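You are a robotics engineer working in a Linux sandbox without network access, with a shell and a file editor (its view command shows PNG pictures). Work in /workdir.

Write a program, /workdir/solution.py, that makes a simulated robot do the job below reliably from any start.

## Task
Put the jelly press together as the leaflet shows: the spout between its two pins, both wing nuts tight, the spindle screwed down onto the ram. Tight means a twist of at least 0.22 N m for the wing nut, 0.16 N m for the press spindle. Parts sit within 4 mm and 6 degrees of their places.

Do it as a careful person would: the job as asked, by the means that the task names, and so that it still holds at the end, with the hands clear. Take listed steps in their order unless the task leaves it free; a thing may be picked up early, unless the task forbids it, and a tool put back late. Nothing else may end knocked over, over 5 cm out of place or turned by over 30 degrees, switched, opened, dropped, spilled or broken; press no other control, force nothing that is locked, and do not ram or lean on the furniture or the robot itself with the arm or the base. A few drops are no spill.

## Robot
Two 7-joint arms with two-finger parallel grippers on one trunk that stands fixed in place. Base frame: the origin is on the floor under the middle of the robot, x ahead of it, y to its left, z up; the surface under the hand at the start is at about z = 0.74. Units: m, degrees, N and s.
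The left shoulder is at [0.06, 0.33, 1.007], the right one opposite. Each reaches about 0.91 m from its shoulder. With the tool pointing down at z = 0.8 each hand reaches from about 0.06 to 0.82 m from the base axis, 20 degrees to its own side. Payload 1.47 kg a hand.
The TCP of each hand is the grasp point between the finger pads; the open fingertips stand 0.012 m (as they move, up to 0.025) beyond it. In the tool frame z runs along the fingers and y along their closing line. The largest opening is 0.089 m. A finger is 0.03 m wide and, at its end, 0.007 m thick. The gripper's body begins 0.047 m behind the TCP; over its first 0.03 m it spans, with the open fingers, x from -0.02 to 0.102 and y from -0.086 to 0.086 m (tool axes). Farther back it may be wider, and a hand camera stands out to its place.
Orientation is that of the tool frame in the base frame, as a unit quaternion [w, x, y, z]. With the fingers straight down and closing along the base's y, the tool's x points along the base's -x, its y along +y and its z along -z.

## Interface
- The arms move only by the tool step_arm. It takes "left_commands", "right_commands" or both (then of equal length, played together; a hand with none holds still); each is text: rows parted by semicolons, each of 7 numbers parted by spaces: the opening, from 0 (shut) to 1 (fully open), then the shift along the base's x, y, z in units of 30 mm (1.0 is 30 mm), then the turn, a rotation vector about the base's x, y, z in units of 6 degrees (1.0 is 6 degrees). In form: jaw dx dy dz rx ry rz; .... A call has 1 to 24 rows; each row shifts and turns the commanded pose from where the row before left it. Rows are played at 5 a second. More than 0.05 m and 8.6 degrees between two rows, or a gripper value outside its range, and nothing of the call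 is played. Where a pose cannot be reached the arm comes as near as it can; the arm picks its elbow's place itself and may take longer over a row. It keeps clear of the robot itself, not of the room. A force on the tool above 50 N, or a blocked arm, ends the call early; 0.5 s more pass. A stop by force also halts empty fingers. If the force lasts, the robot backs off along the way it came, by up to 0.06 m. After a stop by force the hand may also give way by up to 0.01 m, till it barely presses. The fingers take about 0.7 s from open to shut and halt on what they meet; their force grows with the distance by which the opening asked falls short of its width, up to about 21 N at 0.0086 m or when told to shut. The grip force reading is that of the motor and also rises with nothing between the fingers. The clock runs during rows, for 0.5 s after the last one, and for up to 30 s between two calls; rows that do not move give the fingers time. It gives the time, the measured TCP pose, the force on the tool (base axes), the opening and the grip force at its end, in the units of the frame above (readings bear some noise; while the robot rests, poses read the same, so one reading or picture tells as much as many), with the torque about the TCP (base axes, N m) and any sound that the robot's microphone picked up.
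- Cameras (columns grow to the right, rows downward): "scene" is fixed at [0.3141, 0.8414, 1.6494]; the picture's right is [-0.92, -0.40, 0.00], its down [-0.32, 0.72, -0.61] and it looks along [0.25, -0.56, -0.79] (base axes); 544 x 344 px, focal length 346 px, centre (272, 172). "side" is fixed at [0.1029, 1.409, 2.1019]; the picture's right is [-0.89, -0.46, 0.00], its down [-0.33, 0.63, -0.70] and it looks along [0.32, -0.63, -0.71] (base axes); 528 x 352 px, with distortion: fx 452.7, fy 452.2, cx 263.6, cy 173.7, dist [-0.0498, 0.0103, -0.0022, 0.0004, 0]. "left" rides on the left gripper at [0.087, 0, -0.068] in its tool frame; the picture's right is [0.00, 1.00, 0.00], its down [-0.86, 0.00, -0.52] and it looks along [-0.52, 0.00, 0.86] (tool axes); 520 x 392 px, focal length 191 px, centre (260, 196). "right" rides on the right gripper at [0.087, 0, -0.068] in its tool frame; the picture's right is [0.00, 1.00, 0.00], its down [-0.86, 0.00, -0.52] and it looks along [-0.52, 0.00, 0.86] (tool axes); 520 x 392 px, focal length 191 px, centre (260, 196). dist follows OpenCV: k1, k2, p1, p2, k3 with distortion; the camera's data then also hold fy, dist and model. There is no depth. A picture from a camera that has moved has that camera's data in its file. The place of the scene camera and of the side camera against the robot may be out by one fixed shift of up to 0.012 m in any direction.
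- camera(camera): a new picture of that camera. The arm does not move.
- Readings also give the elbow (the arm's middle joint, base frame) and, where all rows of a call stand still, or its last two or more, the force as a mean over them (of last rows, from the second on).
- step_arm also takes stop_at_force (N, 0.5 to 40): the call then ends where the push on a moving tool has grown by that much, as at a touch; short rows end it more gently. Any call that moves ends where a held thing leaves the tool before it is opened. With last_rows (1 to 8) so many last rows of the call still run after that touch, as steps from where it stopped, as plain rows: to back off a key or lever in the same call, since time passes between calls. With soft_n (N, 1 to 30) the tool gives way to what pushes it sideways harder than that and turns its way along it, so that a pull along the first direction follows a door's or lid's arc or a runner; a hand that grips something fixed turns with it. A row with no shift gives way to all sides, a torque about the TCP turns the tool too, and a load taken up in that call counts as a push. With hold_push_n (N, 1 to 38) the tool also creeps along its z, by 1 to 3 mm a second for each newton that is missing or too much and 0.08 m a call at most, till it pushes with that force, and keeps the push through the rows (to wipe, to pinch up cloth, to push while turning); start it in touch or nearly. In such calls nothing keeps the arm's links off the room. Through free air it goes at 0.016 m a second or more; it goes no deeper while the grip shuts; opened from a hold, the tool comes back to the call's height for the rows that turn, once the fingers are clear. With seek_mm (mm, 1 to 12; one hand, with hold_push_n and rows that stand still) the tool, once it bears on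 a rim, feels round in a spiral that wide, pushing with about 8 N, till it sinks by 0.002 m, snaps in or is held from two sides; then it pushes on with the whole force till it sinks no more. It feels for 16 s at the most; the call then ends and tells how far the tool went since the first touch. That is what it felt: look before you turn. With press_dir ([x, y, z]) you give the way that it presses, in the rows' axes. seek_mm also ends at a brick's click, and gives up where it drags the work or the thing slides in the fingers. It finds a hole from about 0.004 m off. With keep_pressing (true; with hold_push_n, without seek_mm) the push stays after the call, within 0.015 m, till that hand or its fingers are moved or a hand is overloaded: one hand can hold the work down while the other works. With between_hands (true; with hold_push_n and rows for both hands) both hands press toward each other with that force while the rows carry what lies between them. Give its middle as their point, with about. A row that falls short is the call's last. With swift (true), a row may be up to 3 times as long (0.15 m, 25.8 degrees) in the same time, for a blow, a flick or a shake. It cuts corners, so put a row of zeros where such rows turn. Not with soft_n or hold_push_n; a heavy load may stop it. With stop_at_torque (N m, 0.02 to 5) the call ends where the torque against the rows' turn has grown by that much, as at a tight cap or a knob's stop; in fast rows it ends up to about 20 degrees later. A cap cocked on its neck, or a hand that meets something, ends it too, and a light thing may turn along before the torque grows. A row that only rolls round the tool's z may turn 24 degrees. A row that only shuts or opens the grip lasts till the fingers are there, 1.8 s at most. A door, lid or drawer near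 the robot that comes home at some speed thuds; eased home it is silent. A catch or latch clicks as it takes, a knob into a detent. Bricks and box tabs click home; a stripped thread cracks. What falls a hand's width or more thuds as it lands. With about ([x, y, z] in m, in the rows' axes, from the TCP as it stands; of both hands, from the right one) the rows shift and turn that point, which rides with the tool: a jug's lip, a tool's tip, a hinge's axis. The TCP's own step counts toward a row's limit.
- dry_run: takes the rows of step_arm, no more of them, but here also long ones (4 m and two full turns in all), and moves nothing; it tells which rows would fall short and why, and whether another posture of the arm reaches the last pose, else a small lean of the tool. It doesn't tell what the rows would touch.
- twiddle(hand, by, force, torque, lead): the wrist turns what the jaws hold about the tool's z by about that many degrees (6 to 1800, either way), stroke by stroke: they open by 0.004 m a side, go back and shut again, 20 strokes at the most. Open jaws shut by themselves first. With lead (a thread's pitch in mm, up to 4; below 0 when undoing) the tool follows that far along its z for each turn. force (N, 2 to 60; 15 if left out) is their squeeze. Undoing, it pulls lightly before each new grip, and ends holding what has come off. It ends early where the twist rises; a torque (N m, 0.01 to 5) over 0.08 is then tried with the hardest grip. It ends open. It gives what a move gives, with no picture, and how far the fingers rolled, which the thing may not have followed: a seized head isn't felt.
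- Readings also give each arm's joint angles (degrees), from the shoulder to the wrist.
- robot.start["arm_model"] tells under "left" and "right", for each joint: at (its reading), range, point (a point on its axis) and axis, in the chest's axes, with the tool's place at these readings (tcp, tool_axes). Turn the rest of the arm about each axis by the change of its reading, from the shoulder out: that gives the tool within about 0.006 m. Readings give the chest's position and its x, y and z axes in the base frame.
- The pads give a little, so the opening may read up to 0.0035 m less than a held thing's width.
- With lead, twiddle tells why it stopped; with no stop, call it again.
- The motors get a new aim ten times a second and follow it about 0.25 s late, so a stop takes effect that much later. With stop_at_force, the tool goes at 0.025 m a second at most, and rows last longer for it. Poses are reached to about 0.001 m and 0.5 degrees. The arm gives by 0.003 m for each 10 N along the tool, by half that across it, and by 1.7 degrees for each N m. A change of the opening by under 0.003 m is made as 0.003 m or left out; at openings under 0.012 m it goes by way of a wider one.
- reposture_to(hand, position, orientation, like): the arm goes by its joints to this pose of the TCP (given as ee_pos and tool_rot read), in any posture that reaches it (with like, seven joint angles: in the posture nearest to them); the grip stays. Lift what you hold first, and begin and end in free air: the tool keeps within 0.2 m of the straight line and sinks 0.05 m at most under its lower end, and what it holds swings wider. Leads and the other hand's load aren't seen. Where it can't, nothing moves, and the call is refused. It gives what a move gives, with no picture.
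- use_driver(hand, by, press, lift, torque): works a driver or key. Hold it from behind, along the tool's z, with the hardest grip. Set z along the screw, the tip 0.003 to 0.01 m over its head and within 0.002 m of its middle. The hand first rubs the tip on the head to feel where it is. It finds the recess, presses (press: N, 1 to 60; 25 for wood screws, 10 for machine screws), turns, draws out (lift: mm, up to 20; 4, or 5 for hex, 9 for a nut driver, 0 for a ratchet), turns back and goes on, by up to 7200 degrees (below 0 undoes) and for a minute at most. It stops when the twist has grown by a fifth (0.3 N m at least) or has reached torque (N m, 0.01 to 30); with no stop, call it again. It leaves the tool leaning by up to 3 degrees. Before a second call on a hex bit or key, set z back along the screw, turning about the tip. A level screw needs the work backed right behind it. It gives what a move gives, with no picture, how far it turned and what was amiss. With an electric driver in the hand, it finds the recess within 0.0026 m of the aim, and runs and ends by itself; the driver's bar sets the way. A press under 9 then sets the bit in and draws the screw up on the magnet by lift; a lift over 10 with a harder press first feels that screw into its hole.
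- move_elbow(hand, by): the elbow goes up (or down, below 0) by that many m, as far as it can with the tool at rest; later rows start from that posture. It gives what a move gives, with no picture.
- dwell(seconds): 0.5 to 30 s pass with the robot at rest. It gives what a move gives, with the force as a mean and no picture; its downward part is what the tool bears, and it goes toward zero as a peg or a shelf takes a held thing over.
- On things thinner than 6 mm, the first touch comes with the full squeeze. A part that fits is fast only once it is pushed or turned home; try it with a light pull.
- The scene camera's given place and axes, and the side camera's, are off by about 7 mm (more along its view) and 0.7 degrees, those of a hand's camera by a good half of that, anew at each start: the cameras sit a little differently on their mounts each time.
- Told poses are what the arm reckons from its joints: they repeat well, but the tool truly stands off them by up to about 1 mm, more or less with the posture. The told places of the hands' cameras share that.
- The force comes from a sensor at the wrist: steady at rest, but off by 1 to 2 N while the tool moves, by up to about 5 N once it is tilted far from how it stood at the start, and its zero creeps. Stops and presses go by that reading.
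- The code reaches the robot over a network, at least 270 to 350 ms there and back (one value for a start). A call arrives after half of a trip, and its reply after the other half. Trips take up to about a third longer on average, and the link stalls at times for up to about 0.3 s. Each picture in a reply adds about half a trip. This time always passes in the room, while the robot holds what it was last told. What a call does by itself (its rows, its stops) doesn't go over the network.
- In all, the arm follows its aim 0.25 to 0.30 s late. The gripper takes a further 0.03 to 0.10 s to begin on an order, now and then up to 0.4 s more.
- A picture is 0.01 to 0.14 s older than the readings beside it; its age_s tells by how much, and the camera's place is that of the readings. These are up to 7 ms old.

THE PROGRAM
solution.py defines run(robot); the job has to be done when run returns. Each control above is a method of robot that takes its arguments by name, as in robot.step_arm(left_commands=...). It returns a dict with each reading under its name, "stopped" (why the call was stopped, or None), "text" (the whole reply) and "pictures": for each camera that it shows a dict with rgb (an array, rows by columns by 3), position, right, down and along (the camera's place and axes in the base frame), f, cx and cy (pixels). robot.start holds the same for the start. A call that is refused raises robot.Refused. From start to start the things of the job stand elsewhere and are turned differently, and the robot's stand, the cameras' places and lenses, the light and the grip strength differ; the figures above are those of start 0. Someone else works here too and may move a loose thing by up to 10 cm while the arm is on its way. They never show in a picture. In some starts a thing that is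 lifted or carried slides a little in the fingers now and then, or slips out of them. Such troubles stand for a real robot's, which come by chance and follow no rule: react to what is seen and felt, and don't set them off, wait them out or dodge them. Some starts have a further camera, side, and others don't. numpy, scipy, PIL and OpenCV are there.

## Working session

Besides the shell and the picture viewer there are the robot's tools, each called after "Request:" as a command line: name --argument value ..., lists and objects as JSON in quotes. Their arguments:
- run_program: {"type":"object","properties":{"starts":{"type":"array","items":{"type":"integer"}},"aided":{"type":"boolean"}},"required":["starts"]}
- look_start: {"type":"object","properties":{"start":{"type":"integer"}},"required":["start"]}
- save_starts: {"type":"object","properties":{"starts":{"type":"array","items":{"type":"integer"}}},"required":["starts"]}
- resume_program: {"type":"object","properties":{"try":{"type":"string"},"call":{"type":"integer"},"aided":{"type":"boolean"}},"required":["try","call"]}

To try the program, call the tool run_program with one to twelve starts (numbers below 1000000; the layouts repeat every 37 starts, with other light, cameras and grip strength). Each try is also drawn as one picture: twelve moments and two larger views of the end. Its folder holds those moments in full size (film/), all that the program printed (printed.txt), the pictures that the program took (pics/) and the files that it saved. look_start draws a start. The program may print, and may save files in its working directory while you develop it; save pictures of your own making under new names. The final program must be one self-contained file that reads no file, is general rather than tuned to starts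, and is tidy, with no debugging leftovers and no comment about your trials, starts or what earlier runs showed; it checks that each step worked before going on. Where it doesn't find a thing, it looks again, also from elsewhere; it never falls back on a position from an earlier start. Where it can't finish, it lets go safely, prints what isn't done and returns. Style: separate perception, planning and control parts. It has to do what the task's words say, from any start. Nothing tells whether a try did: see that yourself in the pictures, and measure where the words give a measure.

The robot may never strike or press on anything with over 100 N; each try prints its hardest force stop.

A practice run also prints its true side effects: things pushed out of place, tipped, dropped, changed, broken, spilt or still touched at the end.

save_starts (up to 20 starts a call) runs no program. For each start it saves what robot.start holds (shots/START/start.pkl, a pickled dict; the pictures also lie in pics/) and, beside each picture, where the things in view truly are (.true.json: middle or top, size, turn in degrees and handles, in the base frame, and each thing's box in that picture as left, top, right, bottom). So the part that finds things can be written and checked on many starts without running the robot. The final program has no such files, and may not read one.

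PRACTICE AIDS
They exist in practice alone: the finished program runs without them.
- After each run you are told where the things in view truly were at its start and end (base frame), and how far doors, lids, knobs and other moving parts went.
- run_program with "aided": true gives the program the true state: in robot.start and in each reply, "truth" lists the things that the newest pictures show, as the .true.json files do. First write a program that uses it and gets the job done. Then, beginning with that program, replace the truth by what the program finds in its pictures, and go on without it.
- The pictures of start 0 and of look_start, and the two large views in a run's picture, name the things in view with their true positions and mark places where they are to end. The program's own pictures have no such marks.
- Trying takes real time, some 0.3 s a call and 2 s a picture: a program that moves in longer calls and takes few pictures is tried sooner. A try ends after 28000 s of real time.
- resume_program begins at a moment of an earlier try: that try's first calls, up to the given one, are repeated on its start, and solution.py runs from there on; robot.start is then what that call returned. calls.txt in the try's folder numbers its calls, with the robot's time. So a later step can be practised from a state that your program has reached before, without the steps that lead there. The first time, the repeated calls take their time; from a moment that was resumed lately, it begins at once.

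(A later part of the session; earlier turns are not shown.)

```bash
cd /workdir && cat src/f_route.py src/g_grips.py src/g_views.py
```

```text
# =============================================================================================
# Planning: reach, clearance and routes
# =============================================================================================

LONGEST_ARM = 0.642       # from shoulder to wrist, with the elbow still a little bent
FLANGE = 0.247            # from the TCP back to the level of the wrist joint
WRIST_OFFSET = 0.076      # from the tool's axis to the wrist joint
ROW_SHIFT, ROW_TURN = 0.035, 8 * DEG
OVER_LOOSE_THINGS = TABLE + 0.115
BERTH = 0.02              # clearance kept while crossing the table

Load = namedtuple("Load", "shape pose")               # a held part; its pose is in the tool's frame
Route = namedtuple("Route", "across down joints")


class Chain:
    """The joints of one arm."""

    def __init__(self, model, chest):
        self.zero, self.limits = np.radians(model["at"]), np.radians(model["range"])
        self.points = carry(chest, model["point"])
        self.axes = unit(np.array(model["axis"]) @ chest[:3, :3].T)
        self.shoulder = self.points[0]
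        self.tool = chest @ shift(*model["tcp"])
        self.tool[:3, :3] = chest[:3, :3] @ np.array(model["tool_axes"]).T
        quarter, half = (np.array([turned_about(p, a * angle)
                                   for p, a in zip(self.points, self.axes)])
                         for angle in (np.pi / 2, np.pi))
        self.fixed = (np.eye(4) + half) / 2
        self.cosine, self.sine = np.eye(4) - self.fixed, quarter - self.fixed

    def forward(self, joints):
        """The tool's pose, and a point and the direction of each joint's axis."""
        angles = (joints - self.zero)[:, None, None]
        frames = np.array(list(itertools.accumulate(
            self.fixed + np.cos(angles) * self.cosine + np.sin(angles) * self.sine, np.matmul)))
        points, axes = (np.einsum("nij,nj->ni", frames[:, :3, :3], v)
                        for v in (self.points, self.axes))
        return frames[-1] @ self.tool, points + frames[:, :3, 3], axes

    def solve(self, joints, tool, moving=np.ones(7), rounds=12):
        """The joints that the least motion leads to for this pose, or None."""
        for _ in range(rounds):
            now, points, axes = self.forward(joints)
            error = np.r_[origin(tool) - origin(now), turn_vector(tool @ inverse(now))]
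            if norm(error) < 1e-3:
                inside = np.all(np.abs(joints - self.limits.mean(1))
                                < np.ptp(self.limits, axis=1) / 2 - 3 * DEG)
                return joints if inside else None
            slopes = np.hstack([np.cross(axes, origin(now) - points), axes]) * moving[:, None]
            step = slopes @ np.linalg.solve(slopes.T @ slopes + 1e-4 * np.eye(6), error)
            joints = joints + step * min(1, 0.3 / np.abs(step).max())
        return None

    def elbow_up(self, tool):
        """The joints for a pose with the upper arm not rolled, or None."""
        guess = np.radians([0, 10, 0, 100, 0, 90, 0])
        guess[0] = azimuth(origin(tool) - self.shoulder) * self.axes[0, 2]
        return self.solve(guess, tool, np.arange(7) != 2, 40)

    def stretch(self, tools):
        """About how far the wrist stands from the shoulder at each pose."""
        axis = tools[..., :3, 2]
        back = self.shoulder - tools[..., :3, 3] + FLANGE * axis
        along = np.sum(back * axis, -1)
        return np.hypot(along, norm(back - along[..., None] * axis) - WRIST_OFFSET)

    def wrist_angle(self, tools):
        """About how far the last joint is turned from the middle of its range at each pose."""
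        side, axis = tools[..., :3, 0], tools[..., :3, 2]
        level = side + (axis - Z) * side[..., 2:] / (1.0001 - axis[..., 2:])
        out = tools[..., :3, 3] - self.shoulder
        return wrap(np.arctan2(level[..., 1], level[..., 0]) - np.arctan2(out[..., 1], out[..., 0]))

    def effort(self, tools):
        """How awkward each pose is for the arm; infinite if it is out of reach."""
        lean, stretch, wrist = lean_of(tools), self.stretch(tools), abs(self.wrist_angle(tools))
        cost = lean + 10 * np.maximum(stretch - 0.61, 0) + np.maximum(wrist - 125 * DEG, 0)
        return np.where((lean < 58 * DEG) & (stretch < LONGEST_ARM) & (wrist < 155 * DEG),
                        cost, np.inf)

    def pulled_in(self, tool):
        """The pose, drawn level toward the shoulder till it is within reach."""
        inward = unit((self.shoulder - origin(tool)) * (1, 1, 0))
        for _ in range(20):
            excess = self.stretch(tool) - LONGEST_ARM
            if excess < 0.1 * MM:
                break
            tool = shift(*inward * excess) @ tool
        return tool

    def balls(self, joints):
        """Middles of balls that cover the links; the first ones cover the column."""
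        tool, points, _ = self.forward(joints)
        bones = [self.shoulder - 0.26 * Z, *points[[0, 2, 3, 4]],
                 origin(tool) - FLANGE * tool[:3, 2]]
        return np.vstack([np.linspace(a, b, n) for a, b, n in
                          zip(bones, bones[1:], (7, 7, 2, 9, 3))])


class Room:
    """What a moving hand must keep clear of: points on things, and balls on the robot."""

    LINK = 0.06

    def __init__(self, points, robot_balls=()):
        self.points = np.reshape(points, (-1, 3))
        self.balls = np.reshape(robot_balls, (-1, 3))
        self.tree = cKDTree(self.points)

    def gap(self, shape, pose, enough=BERTH):
        """The clearance of a body from the things, the table aside."""
        near = self.tree.query_ball_point(carry(pose, shape.middle), shape.radius + enough,
                                          return_sorted=False)
        gap = shape.gap(carry(inverse(pose), self.points[near]), enough)
        return min(gap, shape.gap(carry(inverse(pose), self.balls), enough + self.LINK) - self.LINK)

    def hand_gap(self, tool, opening, load=None, enough=BERTH):
        gap = self.gap(gripper(opening), tool, enough)
        return min(gap, self.gap(load.shape, tool @ load.pose, enough)) if load else gap

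    def links_clear(self, balls):
        """Whether an arm's moving links are clear of the table, the things and the robot."""
        balls = balls[14:]
        others = norm(balls[:, None] - self.balls[7:]).min(initial=1) - 2 * self.LINK
        things = self.tree.query(balls, distance_upper_bound=0.1)[0].min() - self.LINK
        return min(others, things, balls[:, 2].min() - self.LINK - TABLE) > 0.005


def lowest(tool, opening, load=None):
    """The height of the lowest point of a hand and what it holds."""
    low = carry(tool, gripper(opening).corners)[:, 2].min()
    return min(low, carry(tool @ load.pose, load.shape.corners)[:, 2].min()) if load else low


def glide(start, end, spin=None, when=(0, 1), step=ROW_SHIFT):
    """Tool poses along a line, turning by spin about the vertical over a part of the way."""
    (yaw, lean), (last_yaw, last_lean) = yaw_and_lean(start), yaw_and_lean(end)
    spin = wrap(last_yaw - yaw) if spin is None else spin
    moves = norm(origin(end) - origin(start)) / step
    turns = 1.05 * np.hypot(spin, norm(last_lean - lean)) / ROW_TURN
    knots = np.unique([0, *when, 1])
    poses = []
    for a, b in zip(knots, knots[1:]):
        count = max(moves * (b - a), turns if a == when[0] else 0, 1e-6)
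        for t in np.linspace(a, b, int(np.ceil(count)) + 1)[1:]:
            share = np.interp(t, when, (0, 1))
            poses.append(tool_pose(origin(start) + t * (origin(end) - origin(start)),
                                   yaw + share * spin, lean + share * (last_lean - lean)))
    return poses


def follow(chain, joints, poses, room):
    """The joints at the end of a way, or None if the arm can't go it."""
    for pose in poses:
        joints = chain.solve(joints, pose)
        if joints is None or not room.links_clear(chain.balls(joints)):
            return None
    return joints


def find_route(chain, joints, start, goal, room, opening, load=None):
    """A route that leads up, across and down to the goal; or None."""
    def column(foot, height):
        line = glide(foot, raised(foot, height - foot[2, 3]), step=0.02)
        return [foot] + [chain.pulled_in(pose) for pose in line]

    def clear(poses, margin):
        return all(room.hand_gap(pose, opening, load, margin + MM) >= margin for pose in poses)

    margins = [min(most, room.hand_gap(end, opening, load) - slack)
               for end, most, slack in ((start, 0, 2 * MM), (goal, 3 * MM, 0.7 * MM))]
    base = max(end[2, 3] + max(0, OVER_LOOSE_THINGS - lowest(end, opening, load))
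               for end in (start, goal))
    spin = wrap(yaw_and_lean(goal)[0] - yaw_and_lean(start)[0])
    for height in base + np.array([0, 0.02, 0.045, 0.07, 0.1, 0.14, 0.18, 0.23]):
        up, down = column(start, height), column(goal, height)[::-1]
        if not (clear(up, margins[0]) and clear(down, margins[1])):
            continue
        for way, when in itertools.product((spin, spin - np.copysign(2 * np.pi, spin)),
                                           ((0, 1), (0.5, 1), (0, 0.5))):
            across = [chain.pulled_in(pose) for pose in glide(up[-1], down[0], way, when)]
            if min(lowest(pose, opening, load) for pose in across) < OVER_LOOSE_THINGS - 0.01:
                continue
            if clear(across, BERTH - MM):
                end = follow(chain, joints, up[1:] + across + down[1:], room)
                if end is not None:
                    return Route(up[1:] + across, down[1:], end)
    return None


# =============================================================================================
# Planning: grips, seats and transfers
# =============================================================================================

# Where a part can be pinched: a point between the pads, the closing line, the part's width there
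# and how far below the point the fingers reach.
Pinch = namedtuple("Pinch", "point axis width depth price")
Grip = namedtuple("Grip", "pose width price")         # the tool's pose is in the part's frame
Take = namedtuple("Take", "hand thing grip opening")


def pinches(point, axis, width, depth, price=0.0, degrees=(0,)):
    return [Pinch(carry(turn(Z * angle * DEG), MM * np.array(point)),
                  carry(turn(Z * angle * DEG), axis), width * MM, depth * MM, price)
            for angle in degrees]


LEANS = np.radians([0, 10, -10, 20, -20, 35, -35, 45, -45, 55, -55])
SIDES, ROUND_ABOUT = range(0, 360, 40), range(0, 180, 15)
PINCHES = {
    "pan": pinches((89.4, 0, 13), X, 6, 8.8, 0, range(40, 321, 20)),
    "ring": (pinches((56, 0, 13), X, 24, 11, 0, SIDES)
             + pinches((56, 0, 13), X, 24, 3.5, 0.2, SIDES)),
    "stave": (pinches((0, 0, 66), Y, 11.8, 11) + pinches((0, 0, 66), X, 30.6, 5, 0.05)
              + pinches((0, 0, 87), Y, 6, 8, 0.2) + pinches((0, 0, 87), X, 27, 8, 0.2)
              + pinches((0, 0, 48), Y, 11.8, 11, 0.1) + pinches((0, 0, 48), X, 30.6, 5, 0.1)),
    "hoop": (pinches((62.2, 0, 12), X, 4.4, 10, 0, SIDES)
             + pinches((62.2, 0, 12), X, 4.4, 3.5, 0.2, SIDES)),
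    "ram": (pinches((0, 0, 80), X, 31.2, 14, 0, ROUND_ABOUT)
            + pinches((0, 0, 88), X, 31.2, 14, 0.2, ROUND_ABOUT)),
    "yoke": pinches((0, 0, 8), Y, 34.8, 7),
    "washer": (pinches((0, 0, 2), X, 21.8, 4, 0, ROUND_ABOUT)
               + pinches((0, 0, 2), X, 21.8, 1.3, 0.2, ROUND_ABOUT)),
    "nut": pinches((0, 0, 17), Y, 3.4, 4) + pinches((0, 0, 17), X, 44.4, 2, 0.3),
    "spindle": (pinches((0, 0, 67.3), Y, 48, 8, 0, (0, 60, 120))
                + pinches((0, 0, 67.3), X, 51.8, 12, 0.2, (0, 60, 120))),
}


def grips(kind, pose):
    """The grips on a part in a pose, from above or leaning about the closing line."""
    found = []
    for pinch in PINCHES[kind]:
        point, axis = carry(pose, pinch.point), pose[:3, :3] @ pinch.axis
        if abs(axis[2]) > 0.45:
            continue
        down = unit(axis[2] * axis - Z)
        aside = np.cross(axis, down)
        for lean, flip in itertools.product(LEANS, (1, -1)):
            along, corner = np.cos(lean) * down + np.sin(lean) * aside, 0.015 * np.sin(lean)
            tip = point + (pinch.depth - abs(corner)) * down + corner * aside
            tool = shift(*tip - finger_length(pinch.width) * along)
            tool[:3, :3] = np.c_[np.cross(flip * axis, along), flip * axis, along]
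            found.append(Grip(inverse(pose) @ tool, pinch.width, pinch.price))
    return found


# How a part goes in: on what it sits, and where; its height over its seat when it may first
# touch, and when it is let go; how far it is turned so that its thread takes.
Fitting = namedtuple("Fitting", "base spots entry release twist", defaults=(0, 0))
FITTINGS = {
    "pan": Fitting("stand", [place(0, 0, PLATE, -90 * DEG)], 11 * MM),
    "ring": Fitting("pan", [shift(z=4 * MM)], 8 * MM),
    "stave": Fitting("ring", [turn(Z * NINTH * k) @ place(SOCKET, 0, 4 * MM, 90 * DEG)
                              for k in range(9)], 14 * MM),
    "hoop": Fitting("ring", [shift(z=81.5 * MM)], 18 * MM, 10.5 * MM),
    "ram": Fitting("ring", [shift(z=18 * MM)], 81.3 * MM),
    "yoke": Fitting("stand", [shift(z=POST_TOP)], 30 * MM),
    "washer": Fitting("stand", [shift(x, 0, POST_TOP + 16 * MM) for x in (POST, -POST)],
                      14 * MM, 3 * MM),
    "nut": Fitting("washer", [shift(z=11 * MM)], 3 * MM, twist=45 * DEG),
    "spindle": Fitting("yoke", [shift(z=19 * MM)], 3 * MM, twist=45 * DEG),
}

# How a threaded part is driven home: its pitch and its most turns; the height on it at which the
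# fingertips work and their opening as they drive and as they go back; the angle of a stroke, and
# how much of it is play; the twist, in N m, that it is given.
Thread = namedtuple("Thread", "pitch turns height drive back stroke play twist")
THREADS = {
    "nut": Thread(1.25 * MM, 8, 8 * MM, 23 * MM, 55 * MM, 190 * DEG, 10 * DEG, 0.38),
    "spindle": Thread(5 * MM, 7, 58 * MM, 0, 60 * MM, 240 * DEG, 0, 0.3),
}


class Seat(namedtuple("Seat", "base local entry release twist", defaults=(0, 0, 0))):
    """A place for a part, in the frame of the thing that takes it, or on the table."""

    @property
    def pose(self):
        return self.base.pose @ self.local if self.base else self.local


def free_seats(world, kind):
    """The next place for a part of a kind, in each of the turns that it may have there."""
    (stand,), (base, spots, *fitting) = world.every("stand"), FITTINGS[kind]
    seats = [Seat(thing, spot, *fitting) for thing in world.every(base) for spot in spots]
    seats = [seat for seat in seats if all(
        norm((origin(seat.pose) - origin(other.pose))[:2]) > 0.015 for other in world.fitted(kind))]
    seat = max(seats, key=lambda seat: abs(origin(inverse(stand.pose) @ seat.pose)[0]))
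    turns = 24 if seat.twist else KINDS[kind].symmetry or 12
    return [seat._replace(local=seat.local @ turn(Z * 2 * np.pi * k / turns)) for k in range(turns)]


def driving_pose(chain, point, yaw):
    """The tool's pose with its fingertips round a point, leaning no more than the reach asks."""
    outward = np.cross(-Z, unit((point - chain.shoulder) * (1, 1, 0)))
    for lean in np.arange(0, 25) * DEG:
        tool = tool_pose(point + 0.008 * Z, yaw, outward * lean) @ shift(z=-0.017)
        if chain.stretch(tool) < LONGEST_ARM - 2 * MM:
            return tool
    return None


def cheapest(options, extra):
    """Go through (least cost, option) pairs by their full cost, finding extra costs as needed."""
    waiting = []
    for count, (least, option) in enumerate(sorted(options, key=lambda pair: pair[0])):
        while waiting and waiting[0][0] <= least:
            yield heapq.heappop(waiting)[2]
        cost = least + extra(*option)
        if cost < np.inf:
            heapq.heappush(waiting, (cost, count, option))
    yield from (option for *_, option in sorted(waiting))


def crowding(gap):
    return np.inf if gap < 0.6 * MM else max(0.0, 1 - gap / (6 * MM)) ** 2


def column_gap(room, tool, opening, height=0.06):
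    """The clearance of a hand that comes straight down to a pose."""
    gap = lowest(tool, opening) - TABLE + 5.3 * MM
    if gap < 5.3 * MM:
        return 0
    for lift in np.arange(0, height + MM, 0.015):
        gap = min(gap, room.gap(gripper(opening), raised(tool, lift), 6 * MM))
        if gap < 0:
            break
    return gap


def approach(rooms, thing, grip):
    """The opening with which to come down on a thing, and the cost of how close that is."""
    tool, options = thing.pose @ grip.pose, []
    if gripper(grip.width + 3 * MM).gap(carry(inverse(grip.pose), thing.shape.cloud), MM) < 0:
        return 0, np.inf
    for margin in (11 * MM, 7 * MM, 4 * MM):
        opening = max(grip.width + 2 * margin, 0.013)
        cost = crowding(column_gap(rooms[thing], tool, opening)) + 2 * crowding(margin - MM)
        cost += 9 * (column_gap(Room(thing.cloud), raised(tool, MM), opening, 0.02) < 0.6 * MM)
        options.append((cost, -opening))
        if cost == 0:
            break
    cost, opening = min(options)
    sight = np.linspace(origin(raised(tool, 0.03) @ CAMERA_ON_TOOL), thing.middle, 30)[:-4]
    hidden = rooms[thing].tree.query(sight, distance_upper_bound=6 * MM)[0].min() < np.inf
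    return -opening, cost + 0.3 * hidden if cost < 9 else np.inf


def parting(grip):
    """The opening with which a part is let go."""
    return max(grip.width + 7 * MM, 0.013)


class Planner:
    """Chooses the hand, the grip and the place for each move of a part."""

    def __init__(self, world, chains):
        self.world, self.chains = world, chains

    def room(self, *without, balls=()):
        clouds = [thing.cloud for thing in self.world.besides(*without)]
        return Room(np.vstack([np.zeros((0, 3))] + clouds), balls)

    def transfers(self, things, seats, most_lean, prices=0):
        """Takes, each with a seat, by which a thing gets to one of the seats; the best first."""
        rooms = {thing: self.room(thing) for thing in things}
        goals, options = np.array([seat.pose for seat in seats]), []
        lifted = shift(z=seats[0].entry + 5 * MM) @ goals
        twisted_on = goals @ turn(-Z * seats[0].twist)
        for thing in things:
            for grip, (hand, chain) in itertools.product(grips(thing.kind, thing.pose),
                                                         self.chains.items()):
                pick, puts = chain.effort(thing.pose @ grip.pose), goals @ grip.pose
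                if pick < np.inf:
                    costs = chain.effort(lifted @ grip.pose)
                    if seats[0].twist:
                        costs = np.maximum(costs, chain.effort(twisted_on @ grip.pose))
                    costs += pick + grip.price + prices
                    costs += 0.3 * norm(goals[:, :3, 3] - origin(thing.pose))
                    costs[lean_of(puts) > most_lean] = np.inf
                    options += [(costs[i], (hand, thing, grip, seats[i]))
                                for i in np.argsort(costs)[:6] if costs[i] < np.inf]
        approaches = {}

        def extra(hand, thing, grip, seat):
            if id(grip) not in approaches:
                approaches[id(grip)] = approach(rooms, thing, grip)
            if approaches[id(grip)][1] == np.inf:
                return np.inf
            tool = raised(seat.pose, seat.release) @ grip.pose
            return approaches[id(grip)][1] + crowding(column_gap(rooms[thing], tool, parting(grip)))

        for hand, thing, grip, seat in cheapest(options, extra):
            yield Take(hand, thing, grip, approaches[id(grip)][0]), seat

    def direct(self, kind, most_lean):
        """Transfers of a loose part of a kind straight to its seat."""
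        things = [thing for thing in self.world.loose(kind)
                  if kind == "spindle" or tilt_of(thing.pose) < 30 * DEG]
        return self.transfers(things, free_seats(self.world, kind), most_lean)

    def relays(self, thing, most_lean):
        """Transfers of a part to a place on the table from which it can be taken to its seat."""
        kind, rest = thing.kind, resting(thing.shape, KINDS[thing.kind].rests[0])
        finals = np.array([seat.pose for seat in free_seats(self.world, kind)])
        places, prices = self.free_places(thing)
        onward = np.full(len(places), np.inf)
        for grip, chain in itertools.product(grips(kind, rest), self.chains.values()):
            final = chain.effort(finals @ grip.pose).min()
            if lean_of(grip.pose) < most_lean and final < np.inf:
                onward = np.minimum(onward, chain.effort(places @ rest @ grip.pose) + final)
        places, prices = (column[onward < np.inf] for column in (places, prices + onward))
        tilts = np.radians((0, 12, -12, 24, -24) if kind == "nut" else (0,))
        rests = [resting(thing.shape, X * tilt) if tilt else rest for tilt in tilts]
        seats = [Seat(None, pose @ rest) for pose in places for rest in rests]
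        prices = (prices[:, None] + 1.5 * abs(tilts)).ravel()
        return self.transfers([thing], seats, np.pi, prices) if seats else []

    def free_places(self, thing):
        """Poses on the table with room for a part, and the cost of how crowded each is."""
        outline = self.world.outline
        cells = grid(outline.min(0), outline.max(0), 0.025).reshape(-1, 3)
        rest = resting(thing.shape, KINDS[thing.kind].rests[0])
        extent = norm(carry(rest, thing.shape.corners)[:, :2]).max()
        points = np.vstack([other.cloud for other in self.world.besides(thing)])
        gaps = cKDTree(points[:, :2]).query(cells[:, :2])[0] - extent
        edge = depth_inside(outline, cells) - extent
        reach = np.max([norm(cells - chain.shoulder) for chain in self.chains.values()], 0)
        prices = 8 * np.maximum(0.07 - gaps, 0) + 8 * np.maximum(0.07 - edge, 0)
        usable = np.flatnonzero((gaps > 0.015) & (edge > 0.02) & (reach < 1.15))
        angles = np.arange(0, 360, 20) * DEG
        places = [place(*cells[i], angle) for i in usable for angle in angles]
        return np.reshape(places, (-1, 4, 4)), np.repeat(prices[usable], len(angles))


# =============================================================================================
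# Planning: where to look from
# =============================================================================================

SURVEY_HEIGHT = TABLE + 0.32


def coverage(view, cells):
    """How well a view shows each cell from each of four sides."""
    sight = view.eye - cells
    sides = np.array([X, Y, -X, -Y])
    facing = np.maximum(unit(sight * (1, 1, 0)) @ sides.T, 0) ** 2
    sharpness = np.minimum(0.42 / norm(sight), 1.1) ** 3
    return facing * (sharpness * view.shows(cells))[:, None]


def next_views(chains, views, cells, outline, count, least_gain):
    """The hands and tool poses whose pictures would add the most to what is seen of the cells."""
    options = []
    for hand, chain in chains.items():
        for radius, bearing, facing in itertools.product(
                (0.32, 0.42, 0.52, 0.62), np.arange(-120, 121, 15) * DEG,
                np.arange(45, 316, 45) * DEG):
            point = chain.shoulder * (1, 1, 0) + radius * heading(bearing) + SURVEY_HEIGHT * Z
            own_side = point[1] * np.sign(chain.shoulder[1]) > -0.1
            if own_side and -0.06 < depth_inside(outline, point):
                tool = tool_pose(point, bearing + facing)
                options.append((hand, tool, coverage(views[0].imagined(tool), cells)))
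    covered, chosen = sum(coverage(view, cells) for view in views), []
    while options and len(chosen) < count:
        gains = [np.mean(np.exp(-2 * covered) * (1 - np.exp(-2 * more))) for *_, more in options]
        if max(gains) < least_gain:
            break
        hand, tool, more = options.pop(int(np.argmax(gains)))
        covered = covered + more
        chosen.append((hand, tool))
    return chosen


def views_round(chains, point, height, count):
    """Hands and tool poses that show a point from several sides, with the camera over it."""
    chosen = []
    for yaw in np.arange(count) * 2 * np.pi / count:
        options = []
        for (hand, chain), turned in itertools.product(chains.items(), np.radians([0, 25, -25])):
            tool = chain.pulled_in(tool_pose(point * (1, 1, 0) + height * Z
                                             - 0.02 * heading(yaw + turned), yaw + turned))
            aside = norm((origin(tool) - point)[:2])
            if abs(chain.wrist_angle(tool)) < 150 * DEG:
                options.append((aside + 0.05 * abs(turned) + 0.1 * chain.stretch(tool), hand, tool))
        chosen += [option[1:] for option in sorted(options, key=lambda option: option[0])[:1]]
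    return chosen
```

```bash
cd /workdir && cat src/h_arm.py src/i_hands.py src/j_job.py
```

```text
# =============================================================================================
# Control: one arm's motions and touches
# =============================================================================================


class Trouble(Exception):
    """A step did not work out; the text says which and how."""


class Lost(Trouble):
    """A thing is not where it was believed to be."""

    def __init__(self, thing, how="is not where it was"):
        super().__init__(f"the {thing.kind} {how}")
        self.thing = thing


def read_pose(reply, hand):
    w, *axis = unit(reply[hand + "_tool_rot"])
    angle = wrap(2 * np.arctan2(norm(axis), w))
    return shift(*reply[hand + "_ee_pos"]) @ turn(unit(axis) * angle)


def step_between(start, end):
    return np.r_[origin(end) - origin(start), turn_vector(end @ inverse(start))]


STILL = np.zeros(6)


class Arm:
    """One arm with its gripper and camera."""

    def __init__(self, robot, hand):
        self.robot, self.hand = robot, hand
        chest = shift(*robot.start["chest position"])
        chest[:3, :3] = np.array(robot.start["chest axes"]).T
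        self.chain = Chain(robot.start["arm_model"][hand], chest)
        self.lens, self.held, self.load = Lens(), None, None
        self.bias = np.zeros(3)
        self.read(robot.start)
        self.jaw = self.opening

    def read(self, reply):
        self.reply = reply
        self.stand_at(shift(*self.bias) @ read_pose(reply, self.hand))
        self.joints = np.radians(reply[self.hand + "_joint angles"])
        self.opening = reply[self.hand + "_grip_width"]
        self.force = np.array(reply[self.hand + "_contact_force"])
        self.torque = np.array(reply[self.hand + "_ft_torque"])

    def stand_at(self, tool):
        self.tool = tool
        if self.held:
            self.held.pose = tool @ self.load.pose

    def hold(self, thing):
        """Take it that a thing, or nothing, now rides with the tool."""
        self.held = thing
        self.load = thing and Load(thing.shape, inverse(self.tool) @ thing.pose)

    def rows(self, steps, **options):
        """Play steps, each a shift and a rotation vector; tell why they were stopped, if so."""
        text = "; ".join(" ".join(f"{value:.4f}" for value in (
            np.clip(self.jaw / WIDEST, 0, 1), *step[:3] / 0.03, *step[3:] / (6 * DEG)))
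            for step in np.reshape(steps, (-1, 6)))
        self.read(self.robot.step_arm(**{self.hand + "_commands": text}, **options))
        stopped, thing = self.reply["stopped"], self.held
        if thing and (self.opening < 0.8 * MM or "left the tool" in str(stopped)):
            self.hold(None)
            raise Lost(thing, "slipped out of the fingers")
        return stopped

    def travel(self, poses):
        """Go through poses in free air."""
        while poses:
            chunk, poses = [self.tool] + poses[:22], poses[22:]
            steps = [step_between(a, b) for a, b in zip(chunk, chunk[1:])]
            stopped = self.rows(steps + [STILL] * (not poses))
            distance, angle = apart(self.tool, chunk[-1])
            if stopped or distance > 0.008 or angle > 3 * DEG:
                raise Trouble(f"the {self.hand} arm did not arrive ({stopped or 'fell short'})")

    def nudge(self, step, pace=0.02, **options):
        """Shift and turn by a step, in rows no longer than the pace, and come to rest."""
        step = np.r_[step, STILL][:6]
        count = int(np.clip(np.ceil(max(norm(step[:3]) / pace, norm(step[3:]) / (4 * DEG))), 1, 22))
        return self.rows([step / count] * count + [STILL] * 2, **options)

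    def move(self, goal, pace=0.02, **options):
        return self.nudge(step_between(self.tool, goal), pace, **options)

    def roll(self, angle, pace=22 * DEG, **options):
        """Turn about the tool's own axis; above 0 is the way in which a screw goes in."""
        count = int(np.ceil(abs(angle) / pace))
        return self.rows([np.r_[0, 0, 0, self.tool[:3, 2] * angle / count]] * count + [STILL] * 3,
                         **options)

    def reposture(self, joints):
        """Go by the joints to another posture with the same pose of the tool."""
        try:
            self.read(self.robot.reposture_to(
                hand=self.hand, position=self.reply[self.hand + "_ee_pos"],
                orientation=self.reply[self.hand + "_tool_rot"], like=np.degrees(joints).tolist()))
        except self.robot.Refused:
            self.read(self.robot.move_elbow(hand=self.hand, by=0.2))

    def set_jaw(self, opening):
        self.jaw = opening
        self.rows([STILL] * 3)

    def look(self):
        """A picture; from here on the tool's pose is reckoned as its camera tells it."""
        picture = self.robot.camera(camera=self.hand)["pictures"][self.hand]
        view = View(picture, self.lens, self.opening)
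        self.bias = self.bias + origin(view.tool) - origin(self.tool)
        self.stand_at(view.tool)
        return view


# =============================================================================================
# Control: looking, taking and putting
# =============================================================================================


# Offsets to try when a part doesn't go in, in units of its clearance.
FEELERS = [np.zeros(2)] + [radius * heading(angle * DEG)[:2] for radius, angles in (
    (1, (90, 270, 0, 180)), (1.5, (45, 135, 225, 315)), (2, (0, 180, 90, 270)),
    (2.5, (30, 150, 210, 330)), (3, (0, 180, 90, 270, 60, 120, 240, 300))) for angle in angles]


class Hands:
    """Both arms, at work among the things of a world."""

    def __init__(self, robot):
        self.world = World()
        self.arms = {hand: Arm(robot, hand) for hand in HANDS}
        self.chains = {hand: arm.chain for hand, arm in self.arms.items()}
        self.planner = Planner(self.world, self.chains)
        self.parked = set()

    def room(self, arm, *without):
        return self.planner.room(arm.held, *without, balls=arm.chain.balls(arm.joints)[:7])

    def route(self, arm, goal):
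        return find_route(arm.chain, arm.joints, arm.tool, goal, self.room(arm),
                          max(arm.opening, arm.jaw), arm.load)

    def go(self, arm, goal, stay_above=False):
        route = self.route(arm, goal)
        if route is None:
            raise Trouble(f"the {arm.hand} hand finds no clear way")
        arm.travel(route.across + route.down * (not stay_above))

    def relax(self, arm):
        """Undo the roll that the upper arm has gathered, with the hand high and empty."""
        if abs(arm.joints[2]) > 35 * DEG and not arm.held:
            self.go(arm, arm.chain.pulled_in(raised(arm.tool, max(SURVEY_HEIGHT - arm.tool[2, 3], 0))))
            joints = arm.chain.elbow_up(arm.tool)
            if joints is not None:
                arm.reposture(joints)
                note("relaxed", arm.hand, np.degrees(arm.joints).round())

    def park(self, arm):
        if arm.hand not in self.parked:
            side = np.sign(arm.chain.shoulder[1])
            self.relax(arm)
            self.go(arm, tool_pose((0.3, side * 0.55, SURVEY_HEIGHT + 0.02), side * 130 * DEG))
            self.relax(arm)
            self.parked.add(arm.hand)

    def use(self, hand):
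        """One arm, with the other out of its way."""
        for other in self.arms.values():
            if other.hand != hand:
                self.park(other)
        self.parked.discard(hand)
        return self.arms[hand]

    def tour(self, stops):
        """Pictures from some hands and poses, in a handy order."""
        def detour(stop):
            hand, tool = stop
            return 9 * (hand in self.parked) + np.dot(apart(self.arms[hand].tool, tool), (1, 0.2))

        views, stops = [], list(stops)
        while stops:
            hand, tool = stops.pop(np.argmin([detour(stop) for stop in stops]))
            arm = self.use(hand)
            self.relax(arm)
            arm.jaw = arm.jaw if arm.held else WIDEST
            route = self.route(arm, tool)
            if route:
                arm.travel(route.across + route.down)
                views.append(arm.look())
        return views

    def survey(self, views):
        """Pictures that, with the given ones, show all of the table that is within reach."""
        for count in (6, 9):
            outline = self.world.outline = table_outline(views)
            if outline is None:
                raise Trouble("the table is not in sight")
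            cells = grid(outline.min(0), outline.max(0), 0.04)
            near = np.min([norm(cells - chain.shoulder) for chain in self.chains.values()], 0) < 0.97
            cells = cells[near & (depth_inside(outline, cells) > 0)]
            views = views + self.tour(next_views(self.chains, views, cells, outline, count, 0.012))
        self.world.outline = table_outline(views)
        return views

    def look(self, arm):
        """A picture, against which the pose of a held part is checked."""
        view = arm.look()
        if arm.held:
            self.world.check_in_hand(arm.held, view)
            arm.hold(arm.held)
        return view

    def choose(self, transfers):
        """The first of some transfers for which the arm finds its way; or None."""
        for arm in self.arms.values():
            self.relax(arm)
        for take, seat in itertools.islice(transfers, 12):
            arm, tool = self.arms[take.hand], take.thing.pose @ take.grip.pose
            load = Load(take.thing.shape, inverse(take.grip.pose))
            room = self.room(arm, take.thing)
            there = find_route(arm.chain, arm.joints, arm.tool, tool, room, take.opening)
            goal = raised(seat.pose, seat.entry + 4 * MM) @ take.grip.pose
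            if there and find_route(arm.chain, there.joints, tool, goal, room, take.grip.width, load):
                return take, seat
            note("no route for", take.hand, take.thing.kind, "there" if not there else "on", origin(tool), yaw_and_lean(tool)[0] / DEG, lean_of(tool) / DEG)
        return None

    def take(self, take):
        """Pick a thing up and lift it clear of what it rested on."""
        arm, thing, grip = self.use(take.hand), take.thing, take.grip
        note("TAKE", take.hand, thing.kind, thing.middle, "lean", lean_of(thing.pose @ grip.pose) / DEG, "width", grip.width, "opening", take.opening)
        arm.jaw = take.opening
        above = thing.cloud[:, 2].max() + 0.012 - lowest(thing.pose @ grip.pose, take.opening)
        for stay_above in (True, False):
            goal = arm.chain.pulled_in(raised(thing.pose @ grip.pose, above))
            self.go(arm, goal, stay_above)
            if not self.world.confirm(thing, self.look(arm)):
                raise Lost(thing)
        goal = thing.pose @ grip.pose
        arm.move(arm.chain.pulled_in(raised(goal, above - 0.004)))
        if arm.move(goal, 0.005, stop_at_force=6) and apart(arm.tool, goal)[0] > 2.5 * MM:
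            arm.nudge(Z * above)
            raise Lost(thing)
        arm.set_jaw(0)
        if not -5 * MM < arm.opening - grip.width < 2.5 * MM:
            arm.set_jaw(take.opening)
            arm.nudge(Z * above)
            raise Lost(thing)
        centring = carry(inverse(arm.tool), origin(goal))[1] * arm.tool[:3, 1]
        thing.pose = shift(*-centring) @ thing.pose
        arm.hold(thing)
        arm.move(arm.chain.pulled_in(raised(arm.tool, 0.03)), 0.005)
        self.look(arm)
        return arm

    def aim(self, arm, seat, height):
        """The tool's pose at which its load stands at a height over a seat."""
        return raised(seat.pose, height) @ inverse(arm.load.pose)

    def sight(self, arm, seat):
        """Fit the load and the seat's base to one picture."""
        view = self.look(arm)
        focus = origin(seat.pose) if arm.held.kind in SMALL else None
        if seat.base and not self.world.confirm(seat.base, view, FLAT + UPWARD, focus):
            note("BASE NOT CONFIRMED")
        note("   off", carry(inverse(seat.pose), origin(arm.held.pose)) / MM, turn_vector(inverse(seat.pose) @ arm.held.pose) / DEG)

    def hover(self, arm, seat):
        """Bring the load to just over the place where it may first touch its seat."""
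        self.go(arm, self.aim(arm, seat, seat.entry + 8 * MM), stay_above=True)
        self.sight(arm, seat)
        for height in (20 * MM, 4 * MM):
            for _ in range(3):
                goal = self.aim(arm, seat, seat.entry + height)
                rise = max(arm.tool[2, 3] - goal[2, 3], 0)
                arm.move(arm.chain.pulled_in(raised(goal, rise)))
                if not arm.move(arm.chain.pulled_in(goal), 0.005, stop_at_force=4):
                    break
                arm.nudge(Z * 15 * MM)
                self.sight(arm, seat)
            else:
                raise Trouble(f"something is in the way of the {arm.held.kind}")
            self.sight(arm, seat)
        arm.move(self.aim(arm, seat, seat.entry + 4 * MM), stop_at_force=4)

    def put(self, arm, seat):
        """Bring the load onto a seat and let it go."""
        self.hover(arm, seat)
        if not (self.start_thread if seat.twist else self.feel_in)(arm, seat):
            raise Trouble(f"the {arm.held.kind} does not go in")
        self.let_go(arm)

    def feel_in(self, arm, seat):
        """Lower the load, feeling for the way in with light touches; tell whether it went in."""
        def height():
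            return arm.held.pose[2, 3] - seat.pose[2, 3] - seat.release

        over = self.aim(arm, seat, seat.entry + 3 * MM)
        for offset in FEELERS:
            if any(offset):
                arm.nudge(Z * 2.5 * MM)
                arm.move(raised(over, arm.tool[2, 3] - over[2, 3]) @ shift(*offset * 0.7 * MM))
            arm.nudge(-Z * (height() + 4 * MM * (not seat.release)), 0.0015, stop_at_force=4)
            note("LEFT", height() / MM)
            if not seat.entry or height() < (seat.entry - seat.release) / 2:
                return True
        return False

    def start_thread(self, arm, seat):
        """Set the load on its thread and turn it; tell whether it then stands a light pull."""
        down = (-Z).tolist()
        for _ in range(3):
            arm.nudge(-Z * 14 * MM, 0.001, stop_at_force=3)
            note("LEFT", (arm.held.pose[2, 3] - seat.pose[2, 3]) / MM)
            if arm.held.pose[2, 3] > seat.pose[2, 3]:
                arm.rows([STILL] * 3, hold_push_n=6, seek_mm=4, press_dir=down)
            arm.nudge(np.r_[0, 0, 0, -Z * seat.twist], hold_push_n=4, press_dir=down,
                      about=(origin(arm.held.pose) - origin(arm.tool)).tolist())
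            height = arm.tool[2, 3]
            arm.nudge(Z * 6 * MM, 0.001, stop_at_force=7)
            if arm.tool[2, 3] < height + 1.5 * MM:
                return True
            self.hover(arm, seat)
        return False

    def tighten(self, thing):
        """Turn a threaded part, stroke by stroke, till it takes its twist; tell whether it did."""
        thread = THREADS[thing.kind]

        def stance(chain, wrist):
            point = carry(thing.pose, thread.height * Z)
            return driving_pose(chain, point, azimuth(point - chain.shoulder) + np.pi + wrist)

        arm = self.use(min(HANDS, key=lambda hand: norm(thing.middle - self.chains[hand].shoulder)))
        wrist = yaw_of(thing.pose) - azimuth(thing.middle - arm.chain.shoulder)
        wrist = wrap(wrist - 30 * DEG, np.pi) + 30 * DEG
        if stance(arm.chain, wrist) is None:
            raise Trouble(f"the {thing.kind} is out of reach")
        self.relax(arm)
        arm.jaw = thread.back
        self.go(arm, raised(stance(arm.chain, wrist), 0.022))
        for _ in range(round(thread.turns * 2 * np.pi / (thread.stroke - thread.play))):
            if arm.move(stance(arm.chain, wrist), 0.005, stop_at_force=8):
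                break
            arm.set_jaw(thread.drive)
            tight = self.stroke(arm, -thread.stroke / 2, thread.twist)
            turned = wrist - arm.chain.wrist_angle(arm.tool) - thread.play
            thing.pose = thing.pose @ place(0, 0, -thread.pitch * turned / (2 * np.pi), -turned)
            arm.set_jaw(thread.back)
            if tight:
                break
            wrist = thread.stroke / 2
            arm.roll(-thread.stroke)
        arm.move(arm.chain.pulled_in(raised(arm.tool, 0.035)), 0.008)
        return tight

    def stroke(self, arm, end, twist):
        """Roll on to a wrist angle, slowly once it gets stiff; tell whether the twist is held."""
        def left():
            return arm.chain.wrist_angle(arm.tool) - end

        if not arm.roll(left(), 12 * DEG, stop_at_torque=0.12) and arm.torque[2] < twist:
            return False
        for _ in range(int(left() / (4 * DEG)) + 1):
            arm.roll(4 * DEG, 2 * DEG)
            note("twist", arm.torque[2], arm.opening / MM, arm.chain.wrist_angle(arm.tool) / DEG)
            if all(arm.torque[2] > twist and not arm.rows([STILL]) for _ in range(3)):
                return True
        return False

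    def let_go(self, arm):
        thing = arm.held
        arm.hold(None)
        arm.set_jaw(max(arm.opening + 9 * MM, 0.013))
        above = thing.cloud[:, 2].max() + 0.01 - lowest(arm.tool, arm.opening)
        arm.move(arm.chain.pulled_in(raised(arm.tool, max(above, 0.01))), 0.008)


# =============================================================================================
# The job
# =============================================================================================

ORDER = ("pan", "ring", "stave", "hoop", "ram", "yoke", "washer", "nut", "spindle")


class Job(Hands):
    def begin(self, start):
        views = [View(start["pictures"][hand], arm.lens, arm.opening)
                 for hand, arm in self.arms.items()]
        for arm in self.arms.values():
            arm.move(raised(arm.tool, max(SURVEY_HEIGHT - arm.tool[2, 3], 0)))
        self.world.chart(self.survey(views), [arm.lens for arm in self.arms.values()])

    def look_round(self, point, kinds, height=TABLE + 0.24, count=3, radius=0.15):
        region = grown(point[:2], radius)
        self.world.take_stock(self.tour(views_round(self.chains, point, height, count)), region, kinds)

    def fit_one(self, kind):
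        for _ in range(8):
            checkpoint(self, kind)
            try:
                if self.try_fit(kind):
                    return
            except Lost as lost:
                note("LOST", lost)
                self.world.things.remove(lost.thing)
                self.look_round(lost.thing.middle, (kind,))
        raise Trouble(f"the {kind} is not fitted")

    def try_fit(self, kind):
        for most_lean in np.radians([58] if kind == "spindle" else [3, 22]):
            plan = self.choose(self.planner.direct(kind, most_lean))
            if plan:
                take, seat = plan
                arm = self.take(take)
                self.put(arm, seat)
                thing = take.thing
                thing.pose = raised(thing.pose, seat.pose[2, 3] - thing.pose[2, 3])
                if seat.twist:
                    thing.pose = place(*origin(thing.pose), yaw_of(thing.pose))
                    thing.fitted = True
                    checkpoint(self, "started")
                    note("TIGHT", self.tighten(thing), thing.pose[2, 3])
                    return True
                ok = self.world.confirm(thing, arm.look(), LOOSE * 0.2)
                note("SEATED", kind, ok, carry(inverse(seat.pose), origin(thing.pose)) / MM, turn_vector(inverse(seat.pose) @ thing.pose) / DEG)
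                thing.pose = seat.pose if kind in ('stave', 'washer') else place(*origin(thing.pose)[:2], seat.pose[2, 3], yaw_of(thing.pose))
                thing.fitted = True
                return True
            for thing in self.world.loose(kind):
                plan = self.choose(self.planner.relays(thing, most_lean))
                if plan:
                    take, seat = plan
                    note("RELAY to", origin(seat.pose), yaw_of(seat.pose) / DEG, tilt_of(seat.pose) / DEG)
                    self.put(self.take(take), seat)
                    thing.pose = (place(*thing.middle[:2], TABLE, yaw_of(thing.pose))
                                  @ resting(thing.shape, KINDS[kind].rests[0]))
                    return False
        raise Trouble(f"no way to move the {kind}")

    def finish(self):
        try:
            for kind in ORDER[:7]:
                while len(self.world.fitted(kind)) < KINDS[kind].count:
                    self.fit_one(kind)
            board = self.world.every("board")[0]
            self.look_round(carry(board.pose, (-0.07, 0, 0)), ("nut",), TABLE + 0.1, 4, 0.1)
            checkpoint(self, "end")
        except Trouble as trouble:
            print("Not done:", trouble)
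            note("TROUBLE", trouble)


def run(robot):
    job = Job(robot)
    job.begin(robot.start)
    job.finish()
```

```bash
cd /workdir && cat devtail.py build.sh e5.py off.py sm.sh lg.sh show.py truth.py ed.py; cat t15.py
```

```text
import os, pickle, time
np.set_printoptions(precision=3, suppress=True, linewidth=200)
_log = open("log.txt", "w"); _calls = [0]; _t0 = time.process_time()
def note(*a):
    _log.write("[%d %.0fs] " % (_calls[0], time.process_time() - _t0) + " ".join("%.3f" % x if isinstance(x, float) else str(x) for x in a).replace("np.float64", "").replace("array", "") + "\n"); _log.flush()

class Spy:
    def __init__(self, robot, start=None): self._r = robot; self.start = start or robot.start; self.Refused = robot.Refused
    def __getattr__(self, n):
        f = getattr(self._r, n)
        def g(**k):
            flush(); _calls[0] += 1
            try: r = f(**k)
            except Exception as e:
                note("   !", n, repr(e)[:300]); _calls[0] -= 1; raise
            if n != "camera":
                h = k.get("hand") or ("left" if "left_commands" in k else "right")
                o = {a: b for a, b in k.items() if "commands" not in a and a != "hand"}
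                rows = np.array([x.split() for x in k.get(h + "_commands", "0 0 0 0 0 0 0").split(";")], float)
                extra = [l for l in r["text"].split("\n") if "sound" in l.lower() or n != "step_arm" and ":" not in l]
                note("   .", h[0], n if n != "step_arm" else "%dx%s" % (len(rows), (rows.sum(0)[1:] * [30, 30, 30, 6, 6, 6]).round(1)), o or "", "p", (np.array(r[h + "_ee_pos"]) * 1e3).round(1), "F", r[h + "_contact_force"], "T", r[h + "_ft_torque"], "w%.1f g%.0f" % (r[h + "_grip_width"] * 1e3, r[h + "_grasp_force"]), r["stopped"] or "", extra or "")
                self.last = {a: b for a, b in r.items() if a != "pictures"}; self.last_call = _calls[0]
            if n == "camera": self.truth = r.get("truth")
            return r
        return g

def checkpoint(job, label):
    spy = job.arms["left"].robot
    st = dict(start={**{k: v for k, v in spy.start.items() if k != "pictures"}, **spy.last}, outline=job.world.outline, parked=set(job.parked),
              things=[(t.kind, t.pose, t.fitted, t.shape.solids if t.kind == "clutter" else None) for t in job.world.things],
              arms={h: (a.lens.error, a.jaw) for h, a in job.arms.items()}, bias={h: a.bias for h, a in job.arms.items()},
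              held={h: (job.world.things.index(a.held), a.load.pose) for h, a in job.arms.items() if a.held})
    pickle.dump(st, open("ck_%d.pkl" % _calls[0], "wb")); note("CHECKPOINT", label)

def restore(robot, run, call):
    st = pickle.load(open("/workdir/runs/%s/ck_%d.pkl" % (run, call), "rb")); _calls[0] = call
    spy = Spy(robot, st["start"]); spy.last = st["start"]
    job = Job(spy); job.world.outline = st["outline"]; job.parked = st["parked"]
    for k, p, f, s in st["things"]:
        t = Thing(k, p, Shape(s, 6 * MM) if s else None); t.fitted = f; job.world.things.append(t)
    for h, (e, j) in st["arms"].items(): job.arms[h].lens.error, job.arms[h].jaw = e, j
    for h, b in st.get("bias", {}).items(): job.arms[h].bias = b; job.arms[h].read(st["start"])
    for h, (i, p) in st.get("held", {}).items(): a = job.arms[h]; a.held = job.world.things[i]; a.load = Load(a.held.shape, p)
    return job

_look = Arm.look
_pending = []
def flush():
    for n, d, w in _pending:
        d["after"] = [(t.kind, t.pose) for t in w.things if t.kind != "clutter"]; pickle.dump(d, open("v_%d.pkl" % n, "wb"))
    _pending.clear()
def look(self):
    v = _look(self); w = self.dev_world
    tr = getattr(self.robot, "truth", None)
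    if tr and self.held:
        t = self.held; tr = tr["things"] if isinstance(tr, dict) else tr
        c = [x for x in tr if t.kind in x["name"].split()[-1]]
        if c:
            x = min(c, key=lambda x: norm(np.array(x["centre"]) - t.middle))
            note("      truth-belief(tool axes)", t.kind, ((np.array(x["centre"]) - t.middle) @ self.tool[:3, :3] / MM).round(1), "tilt", x["tilt"], round(tilt_of(t.pose) / DEG, 1))
    _pending.append((_calls[0], dict(hand=self.hand, opening=self.opening, lens=self.lens.error, told=v.told, focal=v.focal, centre=v.centre, png=cv2.imencode('.png', (v.rgb[..., ::-1] * 255).round().astype(np.uint8))[1],
                     things=[(t.kind, t.pose) for t in w.things if t.kind != "clutter"]), w))
    return v
Arm.look = look
_init = Job.__init__
def init(self, robot):
    _init(self, robot)
    for a in self.arms.values(): a.dev_world = self.world
Job.__init__ = init
_run = run
def run(robot):
    try:
        if "experiment" in globals(): return experiment(robot)
        if RESUME: return restore(robot, *RESUME).finish()
        _run(Spy(robot))
    finally: flush()
#!/bin/bash
# build.sh [run call] ; EXP=file adds an experiment
cd /workdir; cat src/*.py devtail.py > solution.py
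if [ -n "$1" ]; then echo "RESUME=('$1',$2)" >> solution.py; else echo "RESUME=None" >> solution.py; fi
[ -n "$EXP" ] && cat $EXP >> solution.py
python -m pyflakes solution.py 2>/dev/null | grep -v "redefinition\|imported but" | head; python -m py_compile solution.py

def experiment(robot):
    job = Job(Spy(robot))
    pickle.dump({h: robot.start["pictures"][h] for h in HANDS}, open("first.pkl", "wb"))
    job.begin(robot.start)
    checkpoint(job, "chart")
    w = job.world
    for board in w.every("board"):
        p = carry(board.pose, (-0.07, 0, 0))
        views = job.tour(views_round(job.chains, p, TABLE + 0.1, 4))
        if len(views) < 4: views += job.tour(views_round(job.chains, p, TABLE + 0.15, 3))
        w.take_stock(views, grown(p[:2], 0.13), ("nut", "washer"))
        checkpoint(job, "nuts")
"""offline restore of a checkpoint"""
import os,sys
os.makedirs('/tmp/off',exist_ok=True); os.chdir('/tmp/off')
import glob
exec(''.join(open(f).read() for f in sorted(glob.glob('/workdir/src/*.py')))+open('/workdir/devtail.py').read())
def note(*a): print(" ".join("%.3f" % x if isinstance(x, float) else str(x) for x in a).replace("np.float64", "").replace("array", ""))
class Fake:
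    Refused=Exception; start=None
def load(run,call):
    run=os.path.basename(sorted(glob.glob('/workdir/runs/%s*'%run))[0])
    return restore(Fake(),run,call)
#!/bin/bash
# sm.sh run [pattern]
for r in /workdir/runs/$1*; do echo "== $(basename $r) $(tail -1 $r/calls.txt)"; grep -E "${2:-SEATED|LOST|TROUBLE|MOVED|NOT CONF|RELAY|found nut}" $r/log.txt | sed 's/ [0-9]*s\]/]/; s/  */ /g; s/\[ /[/g' | python3 -c "
import sys,re
for l in sys.stdin: print(re.sub(r'(\d\.\d\d)\d+',r'\1',l.rstrip())[:${3:-120}])"; done
#!/bin/bash
# lg.sh run from to
awk -v a=$2 -v b=$3 '{n=substr($1,2)+0} n>=a && n<=b' $(ls -d /workdir/runs/$1* | head -1)/log.txt | sed 's/ [0-9]*s\]/]/; s/  */ /g; s/\[ /[/g' | cut -c1-${4:-170}
"""show.py run call[,call..] [scale] [crop half px] [kind]: the program's pictures with the beliefs at the next look overlaid"""
from dev import *
from mont import mont
import os
def getview(run,c):
    d='/workdir/runs/'+run; m=pickle.load(open(f'{d}/v_{c}.pkl','rb'))
    L=Lens(); L.error=m['lens']; t=m['told']
    v=View(dict(rgb=cv2.imdecode(m['png'],1)[...,::-1],f=m['focal'],cx=m['centre'][0]+.5,cy=m['centre'][1]+.5,right=t[:3,0],down=t[:3,1],along=t[:3,2],position=t[:3,3]),L,m['opening'])
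    return v,[Thing(k,p) for k,p in m.get('after',m['things'])]
if __name__=='__main__':
    run=sys.argv[1]; sc=float(sys.argv[3]) if len(sys.argv)>3 else 1.5; h=int(sys.argv[4]) if len(sys.argv)>4 else 0; ims=[]
    for c in sys.argv[2].split(','):
        v,K=getview(run,int(c.rstrip('r')))
        if v is None: continue
        tip=carry(v.tool,(0,0,float(sys.argv[5]) if len(sys.argv)>5 else 0.04))
        ims.append(draw(v,[] if c.endswith('r') else K,sc,(tip,h) if h else None))
    mont(ims,'v/a.png',max(1,min(len(ims),int(1900/ims[0].shape[1]))),1)
import json,glob
def things(s):
    out={}
    for f in sorted(glob.glob(f'/workdir/shots/{s}/pics/*.true.json')):
        for t in json.load(open(f))['things']:
            out[(t['name'],tuple(t['centre']))]=t
    return list(out.values())
if __name__=='__main__':
    import collections,os
    by=collections.defaultdict(list)
    for s in range(37):
        if not os.path.exists(f'shots/{s}'): continue
        for t in things(s): by[t['name']].append((s,t))
    for n,l in by.items():
        print('==',n,len(l))
        for s,t in l:
            if n=='oak stave' and t['tilt']==0 and abs(t['centre'][2]-l[0][1]['centre'][2])<0.03: continue
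            print(s,{k:v for k,v in t.items() if k not in('name','box')})
def sub(f,a,b,n=1):
    f='/workdir/'+f; s=open(f).read(); assert s.count(a)>=1,(f,a); open(f,'w').write(s.replace(a,b,n))
def between(f,a,b,new):
    f='/workdir/'+f; s=open(f).read(); i=s.index(a); j=s.index(b,i+1) if b else len(s); open(f,'w').write(s[:i]+new+s[j:])
from data import *
def note(*a): print(*a)
import dev; dev.note=note
S=pickle.load(open('shots/0/start.pkl','rb'))
class R: start=S
for n in map(int,sys.argv[1:]):
    V,L,K=found(n); H=Job(R()); W=H.world; W.things=K; W.outline=table_outline(V)
    W.things+=find_clutter(V,K,W.outline)
    for a in H.arms.values():
        side=np.sign(a.chain.shoulder[1]); r=H.route(a,tool_pose((0.3, side * 0.55, SURVEY_HEIGHT + 0.02), side * 130 * DEG)); a.joints=r.joints; a.tool=a.chain.forward(r.joints)[0]
    out=[]
    for kind in ORDER:
        for k in range(KINDS[kind].count):
            for tries in range(3):
                t0=time.time(); plan=H.choose(H.planner.direct(kind)) if W.loose(kind) else None
                if plan:
                    take,seat=plan; take.thing.pose=seat.pose; take.thing.fitted=True; out.append('%s:%s%.0f/%.0f(%.0fs)'%(kind[:3],take.hand[0],take.grip.width*1e3,take.opening*1e3,time.time()-t0)); break
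                for th in W.loose(kind):
                    plan=H.choose(H.planner.relays(th))
                    if plan:
                        take,seat=plan; out.append('[%s %s lean%.0f,%.0f ->%.2f,%.2f %.0fs]'%(kind[:3],take.hand[0],lean_of(th.pose@take.grip.pose)/DEG,lean_of(seat.pose@take.grip.pose)/DEG,*origin(seat.pose)[:2],time.time()-t0)); th.pose=seat.pose; break
                else:
                    out.append('FAIL '+kind)
                    if W.loose(kind): th=W.loose(kind)[0]; th.pose=free_seats(W,kind)[0].pose; th.fitted=True
                    break
    print(n,' '.join(out),flush=True)
```

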